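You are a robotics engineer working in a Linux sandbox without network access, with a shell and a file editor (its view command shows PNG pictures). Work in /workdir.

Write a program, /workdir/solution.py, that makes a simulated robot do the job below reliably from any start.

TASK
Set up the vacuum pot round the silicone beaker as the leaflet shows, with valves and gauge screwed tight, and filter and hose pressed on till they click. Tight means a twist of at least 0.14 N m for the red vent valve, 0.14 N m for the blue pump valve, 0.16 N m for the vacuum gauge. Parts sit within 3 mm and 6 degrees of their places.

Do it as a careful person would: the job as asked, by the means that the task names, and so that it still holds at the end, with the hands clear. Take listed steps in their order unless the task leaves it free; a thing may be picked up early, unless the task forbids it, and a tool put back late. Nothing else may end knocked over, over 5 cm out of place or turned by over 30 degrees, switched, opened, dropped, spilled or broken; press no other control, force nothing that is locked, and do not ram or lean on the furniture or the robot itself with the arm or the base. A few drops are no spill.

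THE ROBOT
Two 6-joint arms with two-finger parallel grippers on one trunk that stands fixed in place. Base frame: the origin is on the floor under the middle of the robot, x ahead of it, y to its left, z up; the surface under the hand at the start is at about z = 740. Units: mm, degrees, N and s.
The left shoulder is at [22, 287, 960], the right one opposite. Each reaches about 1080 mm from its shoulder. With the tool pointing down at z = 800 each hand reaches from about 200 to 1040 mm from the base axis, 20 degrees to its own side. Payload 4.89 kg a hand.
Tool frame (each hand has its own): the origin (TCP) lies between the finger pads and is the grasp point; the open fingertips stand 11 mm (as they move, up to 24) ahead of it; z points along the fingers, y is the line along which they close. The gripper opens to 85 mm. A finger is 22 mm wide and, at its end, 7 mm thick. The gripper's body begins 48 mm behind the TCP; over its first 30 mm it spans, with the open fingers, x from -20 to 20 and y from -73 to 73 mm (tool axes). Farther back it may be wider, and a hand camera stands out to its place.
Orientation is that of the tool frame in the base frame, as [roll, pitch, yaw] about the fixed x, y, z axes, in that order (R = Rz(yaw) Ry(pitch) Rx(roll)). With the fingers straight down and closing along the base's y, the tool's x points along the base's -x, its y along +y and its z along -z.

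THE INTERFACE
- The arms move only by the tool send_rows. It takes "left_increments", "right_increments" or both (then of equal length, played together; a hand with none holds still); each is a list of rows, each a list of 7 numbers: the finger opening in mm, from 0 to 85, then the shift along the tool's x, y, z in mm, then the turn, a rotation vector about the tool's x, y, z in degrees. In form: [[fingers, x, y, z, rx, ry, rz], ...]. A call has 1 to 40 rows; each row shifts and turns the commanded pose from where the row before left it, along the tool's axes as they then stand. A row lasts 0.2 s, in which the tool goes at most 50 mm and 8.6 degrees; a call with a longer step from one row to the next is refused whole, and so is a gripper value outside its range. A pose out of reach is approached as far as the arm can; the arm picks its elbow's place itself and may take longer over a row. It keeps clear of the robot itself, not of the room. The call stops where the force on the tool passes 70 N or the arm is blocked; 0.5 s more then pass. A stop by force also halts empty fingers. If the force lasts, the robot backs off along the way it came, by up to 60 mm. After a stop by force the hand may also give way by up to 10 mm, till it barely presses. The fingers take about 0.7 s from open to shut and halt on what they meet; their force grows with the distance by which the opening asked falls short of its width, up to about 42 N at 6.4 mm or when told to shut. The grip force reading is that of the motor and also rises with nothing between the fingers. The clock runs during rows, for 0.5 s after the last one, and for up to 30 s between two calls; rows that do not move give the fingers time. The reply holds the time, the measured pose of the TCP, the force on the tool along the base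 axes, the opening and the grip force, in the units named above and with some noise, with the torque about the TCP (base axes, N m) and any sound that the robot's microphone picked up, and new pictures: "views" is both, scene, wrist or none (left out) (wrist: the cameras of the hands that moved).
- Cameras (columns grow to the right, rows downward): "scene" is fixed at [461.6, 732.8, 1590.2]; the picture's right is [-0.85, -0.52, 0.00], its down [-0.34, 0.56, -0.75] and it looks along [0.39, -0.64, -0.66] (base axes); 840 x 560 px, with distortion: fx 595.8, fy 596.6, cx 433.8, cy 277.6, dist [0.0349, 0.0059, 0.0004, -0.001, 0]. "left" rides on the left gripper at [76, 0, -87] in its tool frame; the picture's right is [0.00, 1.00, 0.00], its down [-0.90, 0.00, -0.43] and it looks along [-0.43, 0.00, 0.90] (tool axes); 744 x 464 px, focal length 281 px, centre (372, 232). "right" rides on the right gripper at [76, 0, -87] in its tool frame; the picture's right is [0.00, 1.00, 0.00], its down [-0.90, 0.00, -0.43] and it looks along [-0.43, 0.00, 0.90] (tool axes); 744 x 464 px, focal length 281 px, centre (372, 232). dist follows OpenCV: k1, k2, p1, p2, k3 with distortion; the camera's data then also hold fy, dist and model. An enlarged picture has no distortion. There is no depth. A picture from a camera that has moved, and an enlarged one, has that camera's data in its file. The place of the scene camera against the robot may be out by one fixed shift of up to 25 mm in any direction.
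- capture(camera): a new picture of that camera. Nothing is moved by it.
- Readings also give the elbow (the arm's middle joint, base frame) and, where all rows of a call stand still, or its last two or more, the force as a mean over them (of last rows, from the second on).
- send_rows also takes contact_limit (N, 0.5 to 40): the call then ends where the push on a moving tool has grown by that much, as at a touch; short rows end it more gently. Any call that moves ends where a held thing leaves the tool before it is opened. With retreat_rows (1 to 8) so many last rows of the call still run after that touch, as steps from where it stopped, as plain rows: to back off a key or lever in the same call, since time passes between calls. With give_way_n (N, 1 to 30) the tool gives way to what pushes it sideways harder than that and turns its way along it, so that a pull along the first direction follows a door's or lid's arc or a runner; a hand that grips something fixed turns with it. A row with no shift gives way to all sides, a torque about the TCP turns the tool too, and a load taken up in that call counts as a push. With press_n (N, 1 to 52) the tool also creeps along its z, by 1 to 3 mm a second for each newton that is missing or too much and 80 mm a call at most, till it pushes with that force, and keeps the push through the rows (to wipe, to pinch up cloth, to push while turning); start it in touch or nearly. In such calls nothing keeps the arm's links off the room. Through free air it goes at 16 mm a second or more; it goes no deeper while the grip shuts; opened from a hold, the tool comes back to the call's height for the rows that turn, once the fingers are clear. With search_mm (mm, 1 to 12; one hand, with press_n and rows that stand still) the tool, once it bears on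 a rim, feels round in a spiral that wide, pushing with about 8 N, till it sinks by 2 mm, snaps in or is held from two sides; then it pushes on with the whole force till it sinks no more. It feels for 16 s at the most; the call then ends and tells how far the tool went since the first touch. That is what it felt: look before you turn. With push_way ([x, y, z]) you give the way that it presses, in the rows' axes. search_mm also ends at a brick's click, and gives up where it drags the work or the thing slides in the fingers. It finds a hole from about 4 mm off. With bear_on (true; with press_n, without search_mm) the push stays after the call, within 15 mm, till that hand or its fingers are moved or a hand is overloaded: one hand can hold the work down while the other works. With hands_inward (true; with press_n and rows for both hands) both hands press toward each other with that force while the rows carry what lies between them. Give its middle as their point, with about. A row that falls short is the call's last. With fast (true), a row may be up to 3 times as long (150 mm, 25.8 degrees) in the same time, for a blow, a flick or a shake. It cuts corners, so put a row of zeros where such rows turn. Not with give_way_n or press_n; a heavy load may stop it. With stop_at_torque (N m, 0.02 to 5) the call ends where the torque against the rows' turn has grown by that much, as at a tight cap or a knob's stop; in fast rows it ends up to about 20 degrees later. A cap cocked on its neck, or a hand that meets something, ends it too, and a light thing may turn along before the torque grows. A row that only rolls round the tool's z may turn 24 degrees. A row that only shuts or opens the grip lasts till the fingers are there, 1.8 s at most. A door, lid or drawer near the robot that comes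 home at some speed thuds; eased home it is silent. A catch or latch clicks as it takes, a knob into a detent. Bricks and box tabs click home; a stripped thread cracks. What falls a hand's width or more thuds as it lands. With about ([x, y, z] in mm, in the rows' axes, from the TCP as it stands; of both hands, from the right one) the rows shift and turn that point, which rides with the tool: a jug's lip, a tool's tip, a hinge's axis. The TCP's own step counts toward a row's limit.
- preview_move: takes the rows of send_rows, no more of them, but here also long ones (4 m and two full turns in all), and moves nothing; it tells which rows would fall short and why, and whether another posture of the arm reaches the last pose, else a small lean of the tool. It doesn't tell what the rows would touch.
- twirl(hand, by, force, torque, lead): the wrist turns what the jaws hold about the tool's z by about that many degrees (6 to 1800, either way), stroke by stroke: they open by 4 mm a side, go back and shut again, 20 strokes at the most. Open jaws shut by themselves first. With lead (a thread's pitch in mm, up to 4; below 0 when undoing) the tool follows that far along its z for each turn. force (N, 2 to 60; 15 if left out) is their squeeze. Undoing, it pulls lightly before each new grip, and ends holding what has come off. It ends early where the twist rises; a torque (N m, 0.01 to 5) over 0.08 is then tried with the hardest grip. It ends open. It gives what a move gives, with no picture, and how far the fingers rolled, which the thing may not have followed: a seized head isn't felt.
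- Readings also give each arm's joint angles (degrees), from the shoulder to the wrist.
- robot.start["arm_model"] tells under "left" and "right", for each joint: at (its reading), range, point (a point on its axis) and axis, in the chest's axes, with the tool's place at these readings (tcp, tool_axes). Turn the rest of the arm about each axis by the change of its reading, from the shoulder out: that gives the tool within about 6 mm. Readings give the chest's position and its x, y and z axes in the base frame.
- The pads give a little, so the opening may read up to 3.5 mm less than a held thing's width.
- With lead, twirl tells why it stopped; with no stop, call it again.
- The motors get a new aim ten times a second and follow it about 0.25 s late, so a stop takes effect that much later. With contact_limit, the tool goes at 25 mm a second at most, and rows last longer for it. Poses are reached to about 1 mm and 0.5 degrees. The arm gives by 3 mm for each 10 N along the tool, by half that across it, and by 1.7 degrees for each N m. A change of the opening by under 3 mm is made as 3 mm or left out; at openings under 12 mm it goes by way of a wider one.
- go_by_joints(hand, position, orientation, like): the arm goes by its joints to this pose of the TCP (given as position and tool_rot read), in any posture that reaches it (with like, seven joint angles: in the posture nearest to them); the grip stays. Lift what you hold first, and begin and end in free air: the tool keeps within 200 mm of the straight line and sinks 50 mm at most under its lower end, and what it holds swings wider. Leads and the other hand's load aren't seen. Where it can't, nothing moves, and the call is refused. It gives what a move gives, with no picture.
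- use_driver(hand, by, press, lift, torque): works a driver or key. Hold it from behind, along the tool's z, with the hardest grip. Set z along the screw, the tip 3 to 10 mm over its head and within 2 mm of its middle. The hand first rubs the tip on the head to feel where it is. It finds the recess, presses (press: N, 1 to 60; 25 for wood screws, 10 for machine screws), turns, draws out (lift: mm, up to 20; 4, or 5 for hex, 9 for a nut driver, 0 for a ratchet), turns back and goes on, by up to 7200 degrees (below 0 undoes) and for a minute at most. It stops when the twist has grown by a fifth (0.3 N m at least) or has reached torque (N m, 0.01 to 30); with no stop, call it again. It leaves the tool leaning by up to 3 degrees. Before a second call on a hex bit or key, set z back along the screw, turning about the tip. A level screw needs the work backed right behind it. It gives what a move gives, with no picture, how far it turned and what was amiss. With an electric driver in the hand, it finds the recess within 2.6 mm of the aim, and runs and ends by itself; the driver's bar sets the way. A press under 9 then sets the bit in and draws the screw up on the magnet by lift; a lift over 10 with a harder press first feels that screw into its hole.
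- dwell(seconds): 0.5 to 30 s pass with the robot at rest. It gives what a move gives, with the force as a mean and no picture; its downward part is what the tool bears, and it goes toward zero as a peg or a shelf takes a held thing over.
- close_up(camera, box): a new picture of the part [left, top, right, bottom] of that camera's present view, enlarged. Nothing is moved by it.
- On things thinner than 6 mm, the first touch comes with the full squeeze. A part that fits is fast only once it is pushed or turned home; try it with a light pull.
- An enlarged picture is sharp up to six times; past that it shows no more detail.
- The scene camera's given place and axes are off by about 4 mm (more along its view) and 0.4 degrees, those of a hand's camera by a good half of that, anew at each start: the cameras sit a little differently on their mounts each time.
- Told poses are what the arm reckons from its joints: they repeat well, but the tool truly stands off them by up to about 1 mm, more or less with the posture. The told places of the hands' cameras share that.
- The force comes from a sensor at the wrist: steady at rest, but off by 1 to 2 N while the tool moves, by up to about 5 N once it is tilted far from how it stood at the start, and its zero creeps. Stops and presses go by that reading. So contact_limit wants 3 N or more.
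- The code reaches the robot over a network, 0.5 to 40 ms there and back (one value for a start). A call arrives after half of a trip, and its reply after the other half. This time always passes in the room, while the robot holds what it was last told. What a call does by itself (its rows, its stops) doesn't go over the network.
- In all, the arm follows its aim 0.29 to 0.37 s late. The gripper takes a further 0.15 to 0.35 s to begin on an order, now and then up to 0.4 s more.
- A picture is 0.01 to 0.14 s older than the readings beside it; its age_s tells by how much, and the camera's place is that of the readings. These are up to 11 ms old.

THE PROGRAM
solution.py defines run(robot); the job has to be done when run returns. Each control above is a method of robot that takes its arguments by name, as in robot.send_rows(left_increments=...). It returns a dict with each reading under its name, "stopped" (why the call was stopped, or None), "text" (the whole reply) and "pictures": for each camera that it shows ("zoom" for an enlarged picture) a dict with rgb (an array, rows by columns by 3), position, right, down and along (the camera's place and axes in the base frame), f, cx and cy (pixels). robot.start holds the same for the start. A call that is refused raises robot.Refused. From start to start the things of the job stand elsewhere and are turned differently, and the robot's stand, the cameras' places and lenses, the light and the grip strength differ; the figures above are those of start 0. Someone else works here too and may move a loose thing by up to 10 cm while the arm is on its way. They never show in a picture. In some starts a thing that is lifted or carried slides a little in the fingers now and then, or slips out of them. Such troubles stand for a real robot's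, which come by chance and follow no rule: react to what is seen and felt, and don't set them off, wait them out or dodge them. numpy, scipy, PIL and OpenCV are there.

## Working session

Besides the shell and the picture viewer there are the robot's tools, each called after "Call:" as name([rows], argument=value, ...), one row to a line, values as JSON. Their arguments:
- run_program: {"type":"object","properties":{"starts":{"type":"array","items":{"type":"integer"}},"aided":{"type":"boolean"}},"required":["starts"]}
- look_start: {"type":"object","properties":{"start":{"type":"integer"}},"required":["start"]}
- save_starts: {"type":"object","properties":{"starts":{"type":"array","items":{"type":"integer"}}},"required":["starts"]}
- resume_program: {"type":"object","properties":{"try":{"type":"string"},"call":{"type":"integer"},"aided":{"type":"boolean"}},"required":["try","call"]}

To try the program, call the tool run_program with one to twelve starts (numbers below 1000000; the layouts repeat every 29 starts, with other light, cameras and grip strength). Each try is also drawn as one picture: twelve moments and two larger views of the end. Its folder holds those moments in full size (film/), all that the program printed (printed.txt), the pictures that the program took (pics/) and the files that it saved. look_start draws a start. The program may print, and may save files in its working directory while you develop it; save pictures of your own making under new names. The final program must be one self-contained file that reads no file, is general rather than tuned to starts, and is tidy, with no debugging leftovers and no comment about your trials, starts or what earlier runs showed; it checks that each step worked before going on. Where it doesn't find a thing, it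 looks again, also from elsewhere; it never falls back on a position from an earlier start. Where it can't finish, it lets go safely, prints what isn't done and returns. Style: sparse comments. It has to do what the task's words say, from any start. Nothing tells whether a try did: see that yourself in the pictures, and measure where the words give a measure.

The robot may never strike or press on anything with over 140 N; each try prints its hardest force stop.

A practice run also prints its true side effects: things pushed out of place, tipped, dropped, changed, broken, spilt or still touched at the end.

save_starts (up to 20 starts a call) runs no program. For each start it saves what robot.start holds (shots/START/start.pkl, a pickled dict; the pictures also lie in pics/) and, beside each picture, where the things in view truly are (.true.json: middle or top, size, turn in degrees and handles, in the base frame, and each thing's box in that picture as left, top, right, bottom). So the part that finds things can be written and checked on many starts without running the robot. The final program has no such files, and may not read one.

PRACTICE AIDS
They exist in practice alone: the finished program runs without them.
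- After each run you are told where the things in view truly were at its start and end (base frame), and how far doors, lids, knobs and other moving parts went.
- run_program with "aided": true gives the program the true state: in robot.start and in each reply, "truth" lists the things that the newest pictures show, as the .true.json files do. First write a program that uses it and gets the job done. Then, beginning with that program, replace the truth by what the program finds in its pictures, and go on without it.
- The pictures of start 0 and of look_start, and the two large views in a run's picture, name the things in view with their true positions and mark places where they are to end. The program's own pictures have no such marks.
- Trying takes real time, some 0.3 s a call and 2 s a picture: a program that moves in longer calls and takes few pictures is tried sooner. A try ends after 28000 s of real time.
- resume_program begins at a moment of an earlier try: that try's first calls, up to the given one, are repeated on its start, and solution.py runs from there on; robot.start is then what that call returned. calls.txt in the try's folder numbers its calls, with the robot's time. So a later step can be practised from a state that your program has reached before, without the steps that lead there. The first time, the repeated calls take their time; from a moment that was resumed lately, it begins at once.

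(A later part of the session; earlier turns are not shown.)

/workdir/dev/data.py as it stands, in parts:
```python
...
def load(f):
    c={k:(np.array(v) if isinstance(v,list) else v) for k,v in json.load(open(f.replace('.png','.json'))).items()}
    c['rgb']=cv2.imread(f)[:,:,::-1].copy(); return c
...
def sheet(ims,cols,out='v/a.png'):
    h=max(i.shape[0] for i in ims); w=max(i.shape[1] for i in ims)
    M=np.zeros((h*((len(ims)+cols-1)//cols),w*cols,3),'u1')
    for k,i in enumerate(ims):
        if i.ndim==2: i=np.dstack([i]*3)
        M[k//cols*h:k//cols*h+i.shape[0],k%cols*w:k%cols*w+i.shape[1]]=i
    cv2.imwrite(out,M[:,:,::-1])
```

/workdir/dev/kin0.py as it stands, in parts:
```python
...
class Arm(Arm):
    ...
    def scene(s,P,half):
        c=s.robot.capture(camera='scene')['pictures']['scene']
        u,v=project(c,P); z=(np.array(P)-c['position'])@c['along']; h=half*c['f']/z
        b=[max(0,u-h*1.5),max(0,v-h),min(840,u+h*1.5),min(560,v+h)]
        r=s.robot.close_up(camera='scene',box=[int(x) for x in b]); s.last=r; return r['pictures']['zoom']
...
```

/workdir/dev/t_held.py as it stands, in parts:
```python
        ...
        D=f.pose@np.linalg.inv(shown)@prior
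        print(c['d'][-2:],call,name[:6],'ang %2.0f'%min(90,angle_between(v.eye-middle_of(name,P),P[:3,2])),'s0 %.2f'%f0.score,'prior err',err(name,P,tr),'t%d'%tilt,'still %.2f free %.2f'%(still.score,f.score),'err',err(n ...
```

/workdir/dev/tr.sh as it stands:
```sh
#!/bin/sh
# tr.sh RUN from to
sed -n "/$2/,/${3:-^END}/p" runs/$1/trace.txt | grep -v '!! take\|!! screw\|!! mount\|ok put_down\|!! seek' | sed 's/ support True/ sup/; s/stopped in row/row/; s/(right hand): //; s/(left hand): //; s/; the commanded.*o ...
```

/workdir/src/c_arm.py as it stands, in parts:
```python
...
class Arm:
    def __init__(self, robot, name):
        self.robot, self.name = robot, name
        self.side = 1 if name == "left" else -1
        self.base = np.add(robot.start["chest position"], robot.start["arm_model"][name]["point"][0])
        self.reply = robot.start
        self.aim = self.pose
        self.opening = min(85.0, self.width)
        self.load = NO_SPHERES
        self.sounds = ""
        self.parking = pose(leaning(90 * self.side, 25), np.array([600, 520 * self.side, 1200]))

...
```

View /workdir/runs/029_start92/film.png

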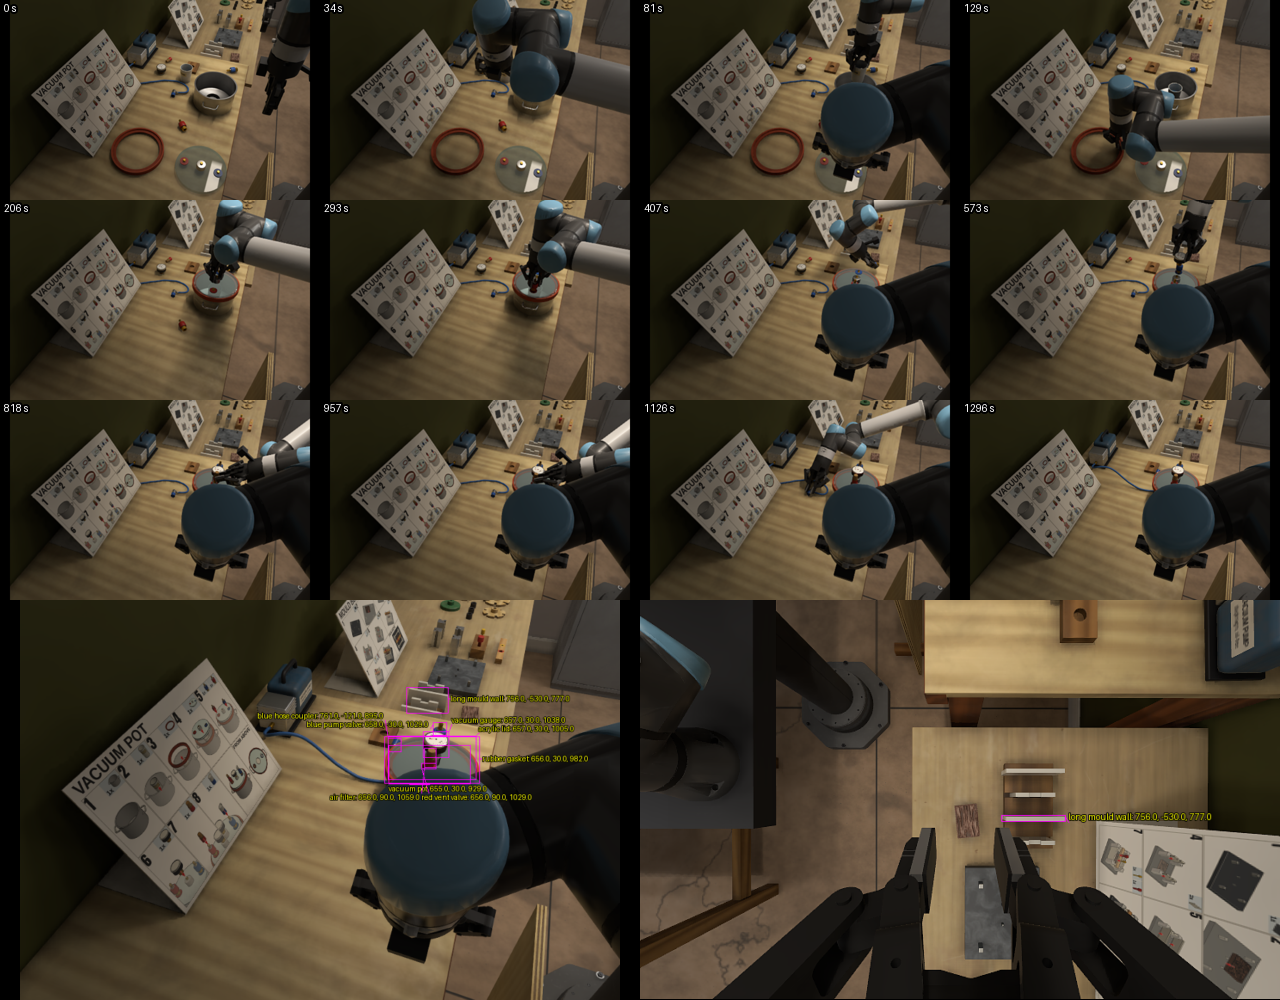

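```bash
cd /workdir && dev/tr.sh 029_start92 "DONE gauge" | head -90; ls v/o1 v/o2 pics | head -30
```

```text
[326 713] DONE gauge cpu 91
[326 713] PLAN filter SHUNT [ 705.7 -210.9 887.1] right 6.1 w 18.7 32 pick lean 45 tw -110 hi place lean 45 tw -110 hi yaw -108
[329 726] locate 0.77 0.77 by [-0.9 0.3 0. ] filter [ 938.4 -186.1 887.1] yaw 69 tilt 90.2 TRUE [939, -186] 878.0 y69 t90
[333 734] took 0.78 shown 0.79 [-0.4 -0. 0.7] 0.4 w 18.9 filter [ 938.6 -186. 887.2] yaw 70 tilt 90.2 TRUE [939, -186] 908.0 y-12 t90 F [-1.2 -1.5 -2. ]
[336 739] held 0.92 [-0. 0. 0.8] 0.2 filter [ 713.3 -192.6 917.7] yaw 70 tilt 90.0 TRUE [713, -193] 908.0 y-24 t90
 [ 50.5 -302.8 -153.4]
[341 748] !! put_on the filter now lies where it is easier to take
[341 748] PLAN filter right 1.4 w 18.7 32 pick lean 30 tw 70 lo place lean 60 tw 180 hi yaw 180
[344 754] locate 0.85 0.85 by [ 1.3 -1.8 -0.1] filter [ 713.6 -195.9 887. ] yaw 69 tilt 89.6 TRUE [714, -195] 876.0 y-21 t90
[348 761] took 0.83 shown 0.78 [-0. -0. 0.] 0.3 w 18.9 filter [ 712.9 -195.5 887.1] yaw 69 tilt 89.9 TRUE [713, -195] 906.0 y-20 t90 F [ 1.2 0.5 -1.6]
[352 785] held 0.78 [0.6 0.3 1.1] 0.2 SLID filter [ 656.3 92.3 1110. ] yaw 180 tilt 0.1 TRUE [655, 92] 1111.0 y-172 t0
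[352 785] sup 0.69 0.76 by [ 0.4 -2.1 -0.1] seat [ 655.5 89.6 1040.3] red valve [ 655.5 89.6 1000.6] yaw 2 TRUE [656, 90] 1002.0 y170 t0
[356 790] held 0.83 [-0.3 -0.3 0.1] 1.0 filter [ 655.8 89.4 1064.3] yaw 180 tilt 0.1 TRUE [655, 90] 1065.0 y-171 t0
[356 790] sup 0.64 0.43 by [ 0. 0.1 -0. ] seat [ 655.5 89.7 1040.3] red valve [ 655.5 89.7 1000.6] yaw 1 TRUE [656, 90] 1002.0 y170 t0
 [ 0.4 6.9 14. ] [0.6 0. 9.9] [-1.3 0. 12.8] [ 2.4 0. 10.9] [ 1.3 -1.7 12.2] [ 1.2 2. 12.2] [-0.6 -1.9 13.4] [-1. 2. 13.4] [-3.3 0. 14.2] [ 2.5 -1.2 11.7] [ 3. 1.5 12.4] [ 5.5 0.4 14. ] [-2.8 -2.7 14.1] [-2.5 1.4 13.9] [ 6.4 -2.4 14. ] [ 6.3 1.6 13.6] [-4.8 -0.3 14. ] [ 9. -0.5 13.9] [ 2.7 -4.6 14. ] [ 2.4 3.7 13.7] [-4.4 -2.8 14.1] [-3.8 1.4 13.9]
[400 874] !! put_on the filter doesn't go on
[406 901] held 0.93 [-0.4 -0.2 -0.9] 1.5 filter [ 715.7 -195.6 917.2] yaw 69 tilt 90.0 TRUE [716, -195] 906.0 y-9 t92
 [ 51.3 -301.2 -154.3]
[411 910] PLAN filter right 4.4 w 18.7 32 pick lean 30 tw 69 lo place lean 60 tw 180 hi yaw 180
[414 913] locate 0.83 0.82 by [-0.3 0.8 -0.3] filter [ 712.3 -194.6 886.8] yaw 70 tilt 89.4 TRUE [713, -194] 876.0 y-20 t90
[418 921] took 0.77 shown 0.76 [ 0. -0. -0.1] 0.1 w 18.5 filter [ 712.2 -194.6 886.9] yaw 70 tilt 89.7 TRUE [713, -194] 906.0 y-20 t90 F [ 1.2 0.3 -2.2]
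[422 942] held 0.77 [0.7 0.1 0.8] 0.4 SLID filter [ 657.1 90.4 1110.2] yaw 180 tilt 0.2 TRUE [656, 90] 1111.0 y-168 t0
[422 942] sup 0.72 0.74 by [ 0.5 0.1 -1.3] seat [ 656. 89.8 1039. ] red valve [656. 89.8 999.3] yaw -0 TRUE [656, 90] 1002.0 y170 t0
[426 947] held 0.84 [-0.5 0. -0.1] 1.1 filter [ 655.9 89.8 1062.7] yaw 180 tilt 0.3 TRUE [655, 90] 1063.0 y-168 t0
[426 947] sup 0.65 0.38 by [-0.3 0. 0.1] seat [ 655.6 89.9 1039.1] red valve [655.6 89.9 999.4] yaw 0 TRUE [656, 90] 1002.0 y170 t0
 [ 0. 7.3 15.5] [ 0.7 -0.3 8. ]
[438 967] sup 0.78 0.71 by [ 0.1 -0.2 1.7] seat [ 655.8 89.6 1040.8] red valve [ 655.8 89.6 1001.1] yaw 0 TRUE [656, 90] 1002.0 y170 t0
[438 967] inspect 0.78 0.71 0.62 0.61 off [ 0.4 -0.2 1.2] filter [ 656.1 89.4 1042. ] yaw 180 TRUE [656, 89] 1042.0 y-167 t0
[438 967] STROKE filter right 1 lean 0 tw -0 hi
[441 979] sup 0.92 0.62 by [-0.3 -0.6 0.8] seat [ 655.5 89. 1041.6] red valve [ 655.5 89. 1001.9] yaw -0 TRUE [656, 90] 1002.0 y170 t0
[441 979] !! inspect the filter doesn't sit right
[441 979] !! press the filter doesn't sit right
[441 979] PLAN filter left 0.9 w 18.7 34 pick lean 0 tw -120 hi place lean 4 tw -102 hi yaw 180
[446 996] locate 0.74 0.74 by [ 1.3 -0.9 -0. ] filter [ 654.6 87.4 1041.9] yaw 180 tilt 3.8 TRUE [656, 89] 1042.0 y-167 t0
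[450 1004] took 0.44 shown 0.44 [ 0. 0. -0.] 0.1 w 18.9 filter [ 655.3 87.4 1041.9] yaw 180 tilt 3.8 TRUE [656, 89] 1073.0 y-166 t0 F [ 0. -0.1 -0.8]
[453 1006] held 0.81 [ 0.5 -0.5 1. ] 1.9 SLID filter [ 655.5 88.9 1110.7] yaw -180 tilt 2.1 TRUE [657, 91] 1111.0 y-166 t4
[453 1006] sup 0.70 0.55 by [-1. -1.8 0. ] seat [ 654.5 87.3 1041.6] red valve [ 654.5 87.3 1001.9] yaw 2 TRUE [656, 90] 1002.0 y170 t0
[457 1011] held 0.62 [ 0.6 0.1 -0.1] 0.9 filter [ 653.3 86.9 1064.7] yaw 180 tilt 0.2 TRUE [655, 89] 1065.0 y-166 t2
[457 1011] sup 0.64 0.54 by [ 0.2 0.3 -0.1] seat [ 654.7 87.6 1041.5] red valve [ 654.7 87.6 1001.8] yaw 0 TRUE [656, 90] 1002.0 y170 t0
 [ 6.6 -3.2 12.6] [0.5 0.4 9.5] [ 1.8 3. 12.7] [ 0. -0.2 -0.2]
[466 1032] > left ['heard: snap'] F [-1.6 0.9 17.8] w 18.9
[473 1038] sup 0.66 0.50 by [-0.3 0.5 -1.3] seat [ 654.4 88.1 1040.3] red valve [ 654.4 88.1 1000.6] yaw 1 TRUE [656, 90] 1002.0 y170 t0
[473 1038] inspect 0.66 0.50 0.60 0.63 off [0.4 0.1 0.3] filter [ 654.8 88.2 1040.6] yaw -179 TRUE [656, 90] 1041.0 y-166 t0
[473 1038] DONE filter cpu 132
[473 1038] PLAN coupler right 1.4 w 18.7 32 pick lean 45 tw -81 hi place lean 45 tw -89 lo yaw 2
[478 1052] locate 0.75 0.74 by [ 0.6 -0.5 0.1] coupler [832.1 47.4 887. ] yaw -82 tilt 90.2 TRUE [827, 46] 878.0 y8 t90
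[482 1059] took 0.63 shown 0.63 [ 0.1 -0. -0.3] 0.1 w 18.9 coupler [832.2 47.8 887. ] yaw -82 tilt 90.2 TRUE [827, 46] 907.0 y72 t89 F [-0.8 -1.5 -1.9]
[483 1069] > right ['heard: thud', 'row 32 the held thing left the tool] F [-0.7 -0.8 -1.5] w 0.0
[483 1069] !! put_on the right arm stopped: row 32 the held thing left the tool; the commanded pose is now the measured one
[487 1071] ok seek None
[487 1071] PLAN coupler right 1.5 w 18.7 32 pick lean 45 tw -103 hi place lean 45 tw -86 lo yaw 2
[490 1077] locate 0.75 0.74 by [ 0.2 -0.1 0.2] coupler [848.9 44.2 887. ] yaw -104 tilt 90.0 TRUE [844, 45] 878.0 y3 t90
[494 1084] took 0.64 shown 0.64 [ 0.4 -0.1 -0.6] 0.1 w 18.9 coupler [848.3 44.4 887. ] yaw -104 tilt 90.1 TRUE [843, 45] 906.0 y-132 t93 F [-1.4 -1. -2.7]
[494 1084] !! put_on no clear way for the right arm
[498 1098] held 0.65 [ 0. 0.2 -1.2] 0.3 coupler [848.3 44.8 916.6] yaw -104 tilt 90.2 TRUE [843, 45] 906.0 y-132 t93
 [ 193.7 93.6 -154.6]
[503 1107] PLAN coupler right 1.6 w 18.7 32 pick lean 45 tw -104 lo place lean 45 tw -86 hi yaw 2
[506 1120] locate 0.70 0.70 by [ 0.7 -0.2 0. ] coupler [848.6 44.3 887. ] yaw -105 tilt 90.1 TRUE [843, 45] 878.0 y11 t90
[510 1128] took 0.71 shown 0.71 [ 0. -0. -0.1] 0.0 w 18.9 coupler [849.2 43.9 887.2] yaw -105 tilt 90.5 TRUE [843, 44] 907.0 y-21 t90 F [-1.3 -1.2 -2.1]
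[510 1128] !! put_on no clear way for the right arm
[514 1146] held 0.70 [-0. -0.1 0.2] 0.1 coupler [849.1 44.1 916.1] yaw -105 tilt 90.5 TRUE [844, 45] 906.0 y-28 t90
 [ 195.4 93.4 -154.1]
[519 1155] PLAN coupler right 3.4 w 18.7 32 pick lean 15 tw -105 lo place lean 75 tw -57 hi yaw 32
[522 1159] locate 0.67 0.67 by [-1.5 -0.1 0.1] coupler [847.7 43.8 887.2] yaw -105 tilt 90.5 TRUE [842, 45] 878.0 y5 t90
[526 1166] took 0.67 shown 0.67 [ 0.1 -0. -0.1] 0.2 w 18.9 coupler [848.3 43.7 887.2] yaw -105 tilt 90.5 TRUE [843, 45] 907.0 y-15 t90 F [-0.4 -0.5 -2. ]
[527 1176] > right ['row 39 the held thing left the tool] F [ 0. -0.2 -1.4] w 0.0
[527 1176] !! put_on the right arm stopped: row 39 the held thing left the tool; the commanded pose is now the measured one
[531 1183] ok seek None
[531 1183] PLAN coupler right 1.6 w 18.7 32 pick lean 45 tw -51 hi place lean 46 tw -77 lo yaw 2
[534 1188] locate 0.71 0.70 by [-0.3 0.3 0. ] coupler [792.9 -84.3 887.1] yaw -51 tilt 90.7 TRUE [790, -89] 877.0 y80 t84
[538 1196] took 0.68 shown 0.68 [-0.2 -0. 0.1] 0.3 w 18.9 coupler [793.7 -85.5 887.1] yaw -52 tilt 90.6 TRUE [790, -90] 906.0 y62 t86 F [-0.7 -1.4 -1.2]
[539 1198] > right ['row 4 the held thing left the tool] F [-0.4 -1.5 -0.1] w 0.0
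[539 1198] !! put_on the right arm stopped: row 4 the held thing left the tool; the commanded pose is now the measured one
[543 1201] ok seek None
[543 1201] PLAN coupler right 1.5 w 18.7 32 pick lean 45 tw -50 lo place lean 45 tw -85 hi yaw 2
[546 1211] locate 0.57 0.57 by [-1. 2.4 0. ] coupler [784.4 -84.9 887. ] yaw -52 tilt 89.9 TRUE [782, -90] 877.0 y84 t83
[550 1219] > right ['row 4 the held thing left the tool] F [-0.7 -1.5 -1.1] w 0.0
[550 1219] !! put_on the coupler has left the fingers
[554 1228] ok seek None
[554 1228] PLAN coupler right 3.3 w 18.7 32 pick lean 15 tw -50 lo place lean 75 tw -64 hi yaw 17
[557 1238] locate 0.60 0.66 by [-0. 1.8 -0.1] coupler [785.2 -85.7 886.7] yaw -53 tilt 89.3 TRUE [782, -91] 877.0 y86 t83
[561 1245] took 0.59 shown 0.67 [ 1. 0.1 -0.4] 6.3 w 18.9 coupler [785.8 -85.4 886.6] yaw -52 tilt 89.1 TRUE [782, -91] 906.0 y84 t83 F [-0.5 -0.6 -1.4]
[565 1260] held 0.41 [1.2 0.5 0.9] 0.9 SLID coupler [ 658.9 -30. 1111.8] yaw 16 tilt 1.1 TRUE [661, -31] 1087.0 y50 t142
[565 1260] sup 0.33 0.49 by [ 1.6 -1.5 -0.1] seat [ 660. -33.6 1041.4] blue valve [ 660. -33.6 1001.7] yaw 1 TRUE [658, -30] 1002.0 y-143 t0
[567 1264] > right ['row 8 touch'] F [-0.3 -2.1 1.3] w 18.1
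[567 1264] !! put_on the coupler has met something on its way down
[571 1282] drift [0.8 1.2 3.2] [ 0.3 -0. -0.1]
[572 1282] !! see_held the coupler doesn't show as it should in the fingers
[572 1282] !! put_down the coupler doesn't show as it should in the fingers
[578 1296] END cpu 179
v/o1
v/o2

pics:
```

```bash
cd /workdir && cat dev/data.py | head -40; ls shots/0 shots/0/pics; python - <<'E'
import json,glob
for s in range(29):
    t=json.load(open(glob.glob(f'/workdir/shots/{s}/pics/*scene.true.json')[0]))
    t=t if isinstance(t,list) else t.get('things',t)
    d={x['name']:x for x in t}
    c=d.get('blue hose coupler'); p=d.get('vacuum pot')
    print(s,c and (c['centre'],c['yaw'],c['tilt']),p and (p['centre'],p['yaw']))
E
```

```text
import pickle,glob,sys,json,numpy as np,cv2
def load(f):
    c={k:(np.array(v) if isinstance(v,list) else v) for k,v in json.load(open(f.replace('.png','.json'))).items()}
    c['rgb']=cv2.imread(f)[:,:,::-1].copy(); return c
def shots(d):
    meta=pickle.load(open(d+'/meta.pkl','rb')); fs=[f for f in sorted(glob.glob(d+'/pics/*.png'),key=lambda f:int(f.split('/')[-1].split('_')[0])) if '/000_' not in f]
    for m,f in zip(meta,fs): m['file']=f
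    return meta[:len(fs)]
def sheet(ims,cols,out='v/a.png'):
    h=max(i.shape[0] for i in ims); w=max(i.shape[1] for i in ims)
    M=np.zeros((h*((len(ims)+cols-1)//cols),w*cols,3),'u1')
    for k,i in enumerate(ims):
        if i.ndim==2: i=np.dstack([i]*3)
        M[k//cols*h:k//cols*h+i.shape[0],k%cols*w:k%cols*w+i.shape[1]]=i
    cv2.imwrite(out,M[:,:,::-1])
shots/0:
pics
start.pkl

shots/0/pics:
000_left.json
000_left.png
000_left.true.json
000_right.json
000_right.png
000_right.true.json
000_scene.json
000_scene.png
000_scene.true.json
0 ([766.0, -227.0, 886.0], 166.0, 90) ([787.0, 30.0, 929.0], -92.0)
1 ([858.0, -42.0, 896.0], -10.0, 0) ([652.0, 29.0, 929.0], -94.0)
2 ([814.0, -261.0, 887.0], -135.0, 90) ([792.0, 34.0, 929.0], -90.0)
3 ([921.0, -196.0, 887.0], 114.0, 90) ([735.0, 8.0, 929.0], -166.0)
4 ([672.0, -125.0, 887.0], 166.0, 90) ([743.0, 59.0, 929.0], -94.0)
5 ([827.0, 46.0, 887.0], 8.0, 90) ([655.0, 30.0, 929.0], -89.0)
6 ([922.0, -41.0, 887.0], -12.0, 90) ([663.0, 104.0, 929.0], 179.0)
7 ([842.0, -254.0, 887.0], -145.0, 90) ([651.0, 28.0, 929.0], 20.0)
8 ([780.0, -148.0, 887.0], -152.0, 90) ([812.0, 23.0, 929.0], -89.0)
9 ([753.0, -252.0, 887.0], 61.0, 90) ([775.0, 30.0, 929.0], -90.0)
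10 ([876.0, -204.0, 887.0], -46.0, 90) ([687.0, 171.0, 929.0], 71.0)
11 ([890.0, -243.0, 887.0], 130.0, 90) ([670.0, 39.0, 929.0], 95.0)
12 ([962.0, -83.0, 888.0], 97.0, 90) ([807.0, 85.0, 929.0], 91.0)
13 ([618.0, -199.0, 888.0], -21.0, 90) ([724.0, 61.0, 929.0], -89.0)
14 ([597.0, 4.0, 887.0], -41.0, 90) ([725.0, 80.0, 929.0], -90.0)
15 ([959.0, -44.0, 887.0], -40.0, 90) ([745.0, 75.0, 929.0], -93.0)
16 ([690.0, -137.0, 887.0], 102.0, 90) ([718.0, 180.0, 929.0], -93.0)
17 ([873.0, -79.0, 888.0], 9.0, 90) ([736.0, 67.0, 929.0], -95.0)
18 ([582.0, -85.0, 888.0], -20.0, 90) ([737.0, 23.0, 929.0], -97.0)
19 ([909.0, -174.0, 886.0], -61.0, 90) ([705.0, 84.0, 929.0], -93.0)
20 ([714.0, -143.0, 887.0], 135.0, 90) ([783.0, 33.0, 929.0], -87.0)
21 ([935.0, -69.0, 887.0], -102.0, 90) ([775.0, 30.0, 929.0], -90.0)
22 ([598.0, -186.0, 887.0], 19.0, 90) ([715.0, 24.0, 929.0], -90.0)
23 ([674.0, -186.0, 889.0], 137.0, 85) ([759.0, 57.0, 929.0], -89.0)
24 ([762.0, -201.0, 887.0], -53.0, 90) ([697.0, 100.0, 929.0], -1.0)
25 ([642.0, -246.0, 887.0], 165.0, 90) ([794.0, 27.0, 929.0], -86.0)
26 ([961.0, -48.0, 887.0], -46.0, 90) ([780.0, 27.0, 929.0], -91.0)
27 ([736.0, -102.0, 887.0], 70.0, 90) ([725.0, 130.0, 929.0], -90.0)
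28 ([858.0, -259.0, 887.0], -164.0, 90) ([726.0, 23.0, 929.0], -92.0)
```

```bash
cd /workdir && cat > dev/t_hose.py <<'E'
from lib import *
ims=[]
for s in range(29):
    c=load(f'shots/{s}/pics/000_scene.png')
    xs,ys=np.meshgrid(np.arange(1200,500,-2.5),np.arange(300,-380,-2.5),indexing='ij')
    P=np.stack([xs,ys,0*xs+883],-1)-c['position']
    q=np.stack([P@c['right'],P@c['down'],P@c['along']],-1).reshape(-1,3)
    K=np.array([[c['f'],0,c['cx']],[0,c.get('fy',c['f']),c['cy']],[0,0,1]],float)
    u=cv2.projectPoints(q,np.zeros(3),np.zeros(3),K,np.array(c['dist'],float))[0].reshape(*xs.shape,2).astype('f4')
    im=cv2.remap(c['rgb'],u[...,0],u[...,1],cv2.INTER_LINEAR); im=np.clip(im*(120/np.median(im.max(2))),0,255).astype('u1')
    cv2.putText(im,str(s),(5,20),0,.7,(255,255,0),2); ims.append(im)
sheet(ims,6)
E
rm -f v/a.png; python dev/t_hose.py
```

```text
(no output)
```

View /workdir/v/a.png

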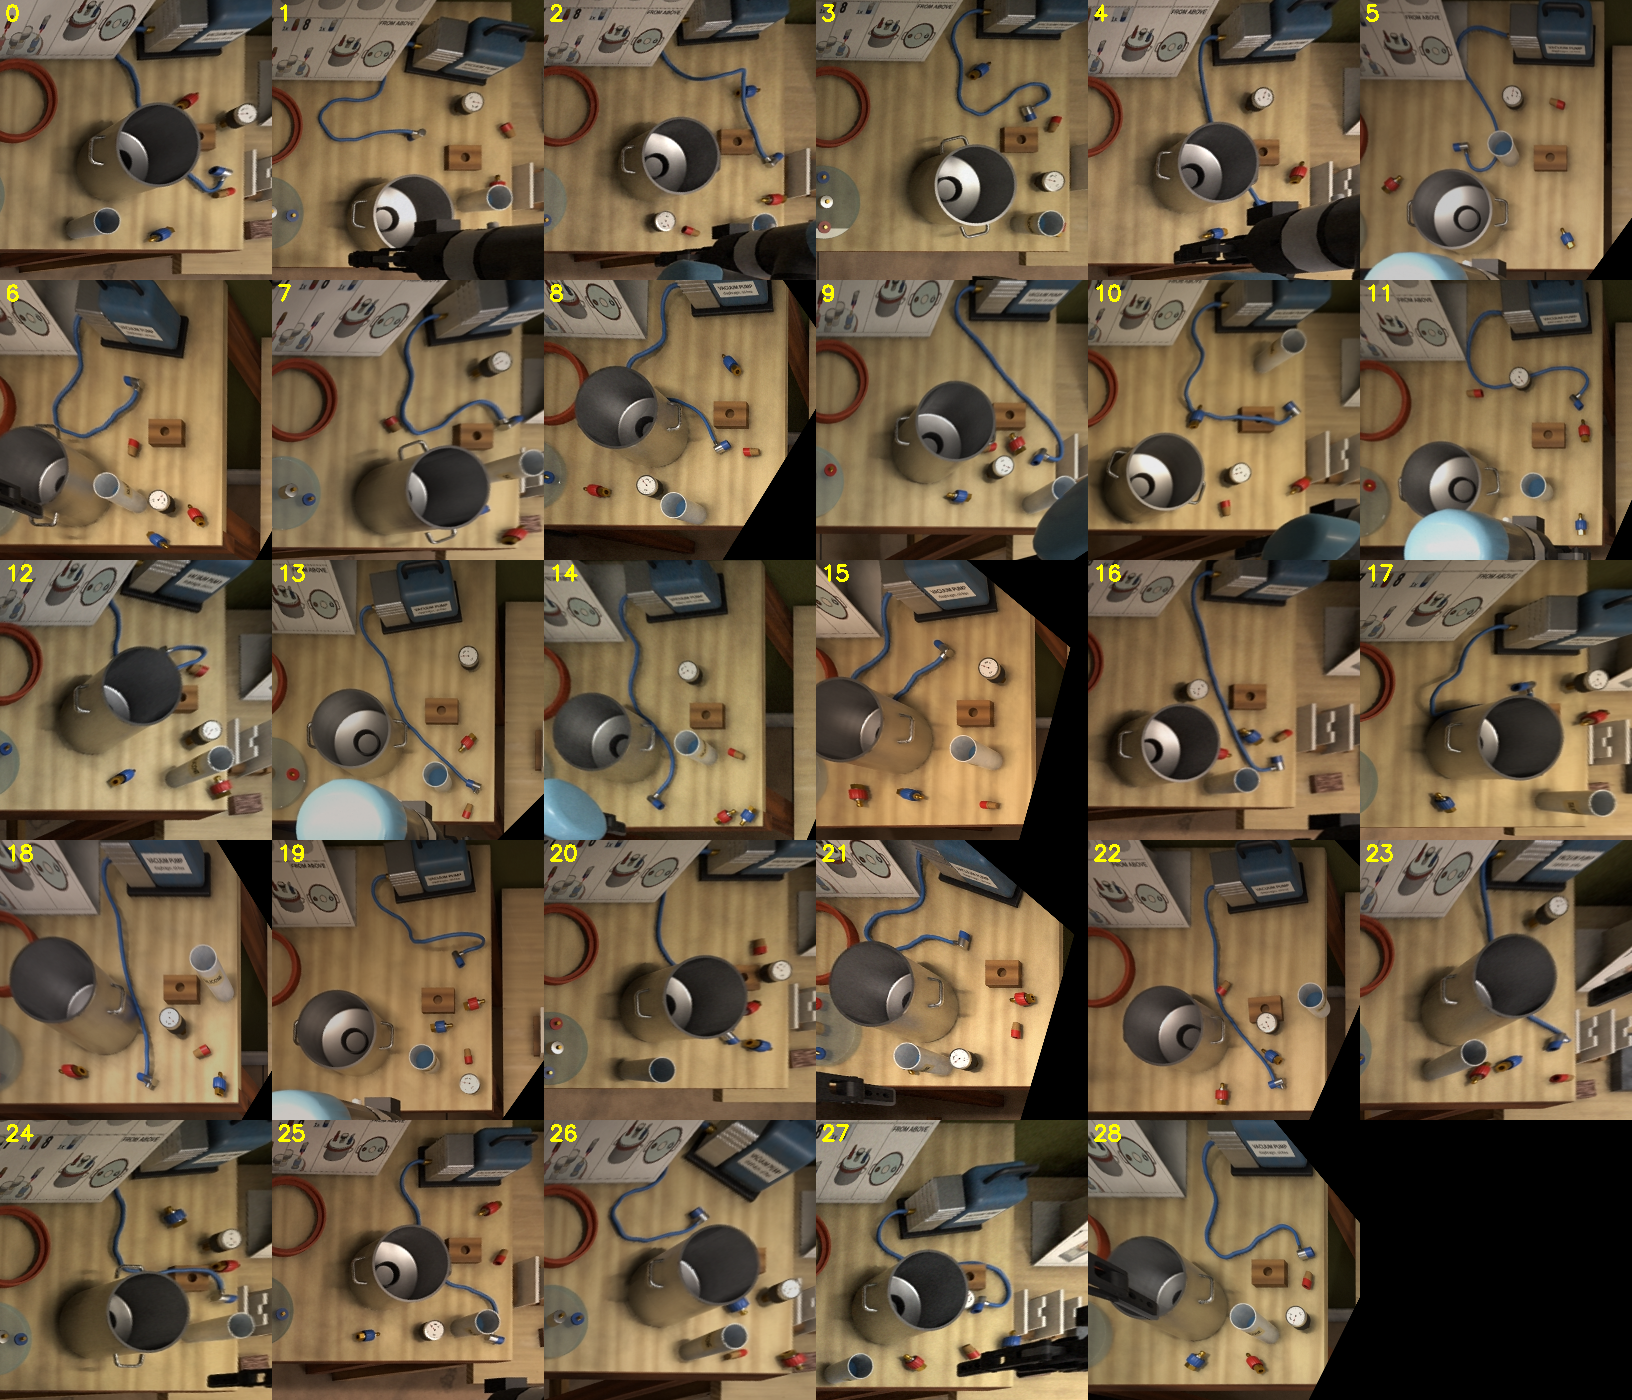

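```bash
cd /workdir && python dev/t_held.py "red_valve blue_valve gauge filter coupler" 2>&1 | sed 's/prior err/P/; s/  */ /g'
```

```text
88 143 red va ang 90 s0 0.76 P [-0.7 1. nan] t90 still 0.82 free 0.82 err [-0.7 0.5 nan] rot 0.2
88 159 red va ang 84 s0 0.86 P [ 0.2 -0.5 -1.1] t1 still 0.70 free 0.70 err [ 2.5 -1. -0.9] rot 0.7
88 163 red va ang 84 s0 0.86 P [-0.3 -0.3 -1.6] t1 still 0.75 free 0.87 err [ 1.7 -0.5 -1.2] rot 0.1
88 225 blue v ang 86 s0 0.80 P [-0.8 -0.9 -1.1] t1 still 0.46 free 0.59 err [-0.8 -0.6 -0. ] rot 1.2
88 229 blue v ang 86 s0 0.80 P [-1.1 -0.5 -1.4] t0 still 0.51 free 0.74 err [-0.7 -0.4 -0.5] rot 1.3
88 292 gauge ang 20 s0 0.66 P [-0.4 -0.9 0.6] t0 still 0.66 free 0.65 err [-0.5 -0.9 0.5] rot 1.2
88 296 gauge ang 20 s0 0.66 P [ 0.2 -0.3 1. ] t0 still 0.71 free 0.71 err [ 0.5 -0.2 0.9] rot 0.6
88 358 filter ang 84 s0 0.59 P [-0.4 0.8 0. ] t1 still 0.48 free 0.57 err [-0.7 0.2 0.3] rot 0.3
88 362 filter ang 84 s0 0.59 P [-0.4 0.7 -0.5] t1 still 0.55 free 0.69 err [-0.7 0.3 -0.6] rot 0.2
88 427 filter ang 12 s0 0.82 P [-0.5 -0.4 -0.2] t0 still 0.43 free 0.61 err [ 2.7 -1.2 -3.6] rot 7.7
88 431 filter ang 12 s0 0.82 P [-0. 0. 1.6] t8 still 0.73 free 0.79 err [ 0.1 -0.1 -1.1] rot 0.3
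88 491 couple ang 37 s0 0.61 P [-0.6 -0.3 0.5] t1 still 0.63 free 0.66 err [ 0.2 -0. -0.7] rot 1.6
88 495 couple ang 37 s0 0.61 P [-0.3 -0.8 0.7] t0 still 0.72 free 0.71 err [ 0.2 -0.8 0.2] rot 0.9
88 559 couple ang 37 s0 0.61 P [0.7 1.6 3.8] t12 still 0.30 free 0.37 err [2. 1.5 2.7] rot 0.7
88 563 couple ang 37 s0 0.61 P [1. 1.3 4.5] t11 still 0.34 free 0.38 err [2.4 1.3 3.1] rot 0.7
88 640 couple ang 6 s0 0.48 P [ 0.4 -2.2 -0.5] t9 still 0.32 free 0.35 err [-1.4 -2.1 -0.3] rot 1.2
88 644 couple ang 6 s0 0.48 P [ 0.2 -2.5 -0.7] t9 still 0.31 free 0.38 err [-1.5 -2.2 -0.6] rot 0.8
89 144 red va ang 24 s0 0.72 P [ 0.9 -0.8 0.4] t1 still 0.56 free 0.66 err [ 1.8 3.3 -6.4] rot 1.9
89 148 red va ang 23 s0 0.72 P [ 0.5 -1.9 0.7] t1 still 0.53 free 0.65 err [ 0.3 -1.2 0.9] rot 1.2
89 177 red va ang 36 s0 0.69 P [ 1.3 -1.9 -0.5] t7 still 0.67 free 0.68 err [ 1.1 -2.5 -0.5] rot 0.4
89 181 red va ang 36 s0 0.69 P [ 1.2 -2. -0.1] t6 still 0.69 free 0.70 err [ 1.4 -2.3 0.6] rot 0.7
89 268 blue v ang 90 s0 0.64 P [-1.6 -0.3 nan] t90 still 0.74 free 0.73 err [-1. -0.4 nan] rot 0.1
92 134 red va ang 39 s0 0.70 P [-0.8 -0.2 -1.1] t1 still 0.40 free 0.70 err [-1.4 -2.7 -0.7] rot 0.2
92 138 red va ang 39 s0 0.70 P [-0.8 0.6 -1.1] t1 still 0.45 free 0.78 err [-1. -1.3 -0.3] rot 0.2
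92 206 blue v ang 85 s0 0.81 P [-0.3 0.1 -1. ] t1 still 0.68 free 0.83 err [1.4 0.7 0.1] rot 0.7
92 210 blue v ang 85 s0 0.81 P [ 0.6 0.3 -1.8] t0 still 0.60 free 0.92 err [ 1.8 0.8 -0.7] rot 0.3
92 271 gauge ang 21 s0 0.69 P [-0.3 -0.3 4. ] t0 still 0.58 free 0.69 err [-0.7 -0.2 0.2] rot 0.6
92 275 gauge ang 21 s0 0.69 P [-1. -0.7 9.1] t1 still 0.46 free 0.74 err [-1.1 -0.4 1. ] rot 0.2
92 336 filter ang 90 s0 0.79 P [0.3 0.4 nan] t90 still 0.88 free 0.92 err [0.5 0.8 nan] rot 0.1
92 352 filter ang 26 s0 0.79 P [ 0. 0.6 -0.9] t0 still 0.61 free 0.78 err [ 1.3 0.3 -1. ] rot 0.2
92 356 filter ang 26 s0 0.79 P [-0.5 -0.3 -0.6] t0 still 0.44 free 0.82 err [ 0.8 -0.3 -0.5] rot 1.2
92 422 filter ang 26 s0 0.75 P [ 0.1 0.5 -1.1] t0 still 0.66 free 0.76 err [ 1.2 0.4 -0.9] rot 0.3
92 426 filter ang 26 s0 0.75 P [-0.1 -0.1 -0.5] t0 still 0.67 free 0.83 err [ 0.9 -0.2 -0.5] rot 1.3
92 453 filter ang 37 s0 0.47 P [-1.2 -2. 0.8] t4 still 0.75 free 0.83 err [-1.5 -2.2 -0.5] rot 1.8
92 457 filter ang 37 s0 0.47 P [-1.3 -2. 0.7] t2 still 0.59 free 0.61 err [-1.2 -1.8 0.4] rot 0.7
92 498 couple ang 86 s0 0.68 P [10.7 -1.4 nan] t93 still 0.57 free 0.65 err [10.6 -2.3 nan] rot 0.3
92 514 couple ang 12 s0 0.71 P [-0.3 0.1 nan] t90 still 0.70 free 0.70 err [-0.1 0.3 nan] rot 0.1
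92 565 couple ang 41 s0 0.64 P [ 3.4 2.1 23.7] t142 still 0.32 free 0.44 err [ 2.8 3.1 21.5] rot 11.1
94 143 red va ang 83 s0 0.86 P [1.1 0.8 0.2] t0 still 0.70 free 0.71 err [1.8 0.8 0.4] rot 1.2
94 147 red va ang 83 s0 0.86 P [ 1.2 0.8 -0.8] t1 still 0.88 free 0.89 err [ 2. 0.8 -0.4] rot 0.9
94 216 blue v ang 83 s0 0.76 P [ 1.3 0.3 -0.1] t1 still 0.72 free 0.72 err [ 1.7 -0. 0.2] rot 0.2
94 220 blue v ang 83 s0 0.76 P [ 0.8 0.7 -0.2] t2 still 0.83 free 0.81 err [1.3 0.9 0.1] rot 0.4
94 315 gauge ang 20 s0 0.68 P [-1.2 1.2 -0.5] t0 still 0.69 free 0.69 err [-1.5 1. -0.2] rot 0.6
94 319 gauge ang 20 s0 0.68 P [-1.3 1. 0. ] t0 still 0.74 free 0.74 err [-1. 0.6 0.2] rot 0.0
94 391 filter ang 90 s0 0.83 P [-0.7 1.4 nan] t90 still 0.70 free 0.81 err [-0.2 0.9 nan] rot 0.2
94 406 filter ang 83 s0 0.77 P [ 0.3 -0. -0.5] t1 still 0.34 free 0.77 err [ 4.7 0.3 -0.1] rot 0.3
94 411 filter ang 84 s0 0.77 P [ 0.2 -0.2 nan] t90 still 0.76 free 0.76 err [ 0. -0.3 nan] rot 0.3
94 430 filter ang 13 s0 0.74 P [ 0.2 0.2 -3.5] t1 still 0.51 free 0.72 err [ 1. 0.8 -2.9] rot 0.5
94 434 filter ang 13 s0 0.74 P [-0.2 0.1 -4.3] t1 still 0.38 free 0.72 err [ 0.9 0.5 -4.1] rot 0.2
94 498 filter ang 42 s0 0.80 P [-0.2 0.5 -2. ] t0 still 0.40 free 0.93 err [-1.3 -2.7 -1.7] rot 0.6
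94 502 filter ang 42 s0 0.80 P [ 0.6 0.4 -2.5] t1 still 0.43 free 0.88 err [ 0.1 -1.6 -1.4] rot 0.4
94 531 couple ang 84 s0 0.60 P [-7.5 9. 7.3] t41 still 0.46 free 0.45 err [-7.1 8.6 7.1] rot 0.5
94 535 couple ang 84 s0 0.60 P [-7.2 9.5 7.1] t42 still 0.46 free 0.47 err [-7.6 9.4 7. ] rot 0.0
94 608 couple ang 14 s0 0.68 P [-4.8 -2.2 -0.1] t8 still 0.45 free 0.44 err [-4.3 -2.4 -0.2] rot 0.4
94 612 couple ang 14 s0 0.68 P [-5.2 -1.9 0.2] t8 still 0.45 free 0.44 err [-4.8 -1.9 0.2] rot 0.2
94 669 couple ang 36 s0 0.47 P [-1.9 -2.5 1.7] t4 still 0.47 free 0.56 err [-0.6 -3.5 1.2] rot 1.3
94 673 couple ang 36 s0 0.47 P [-2.3 -2.4 2.8] t6 still 0.49 free 0.55 err [-1.7 -3.1 2.7] rot 0.8
```

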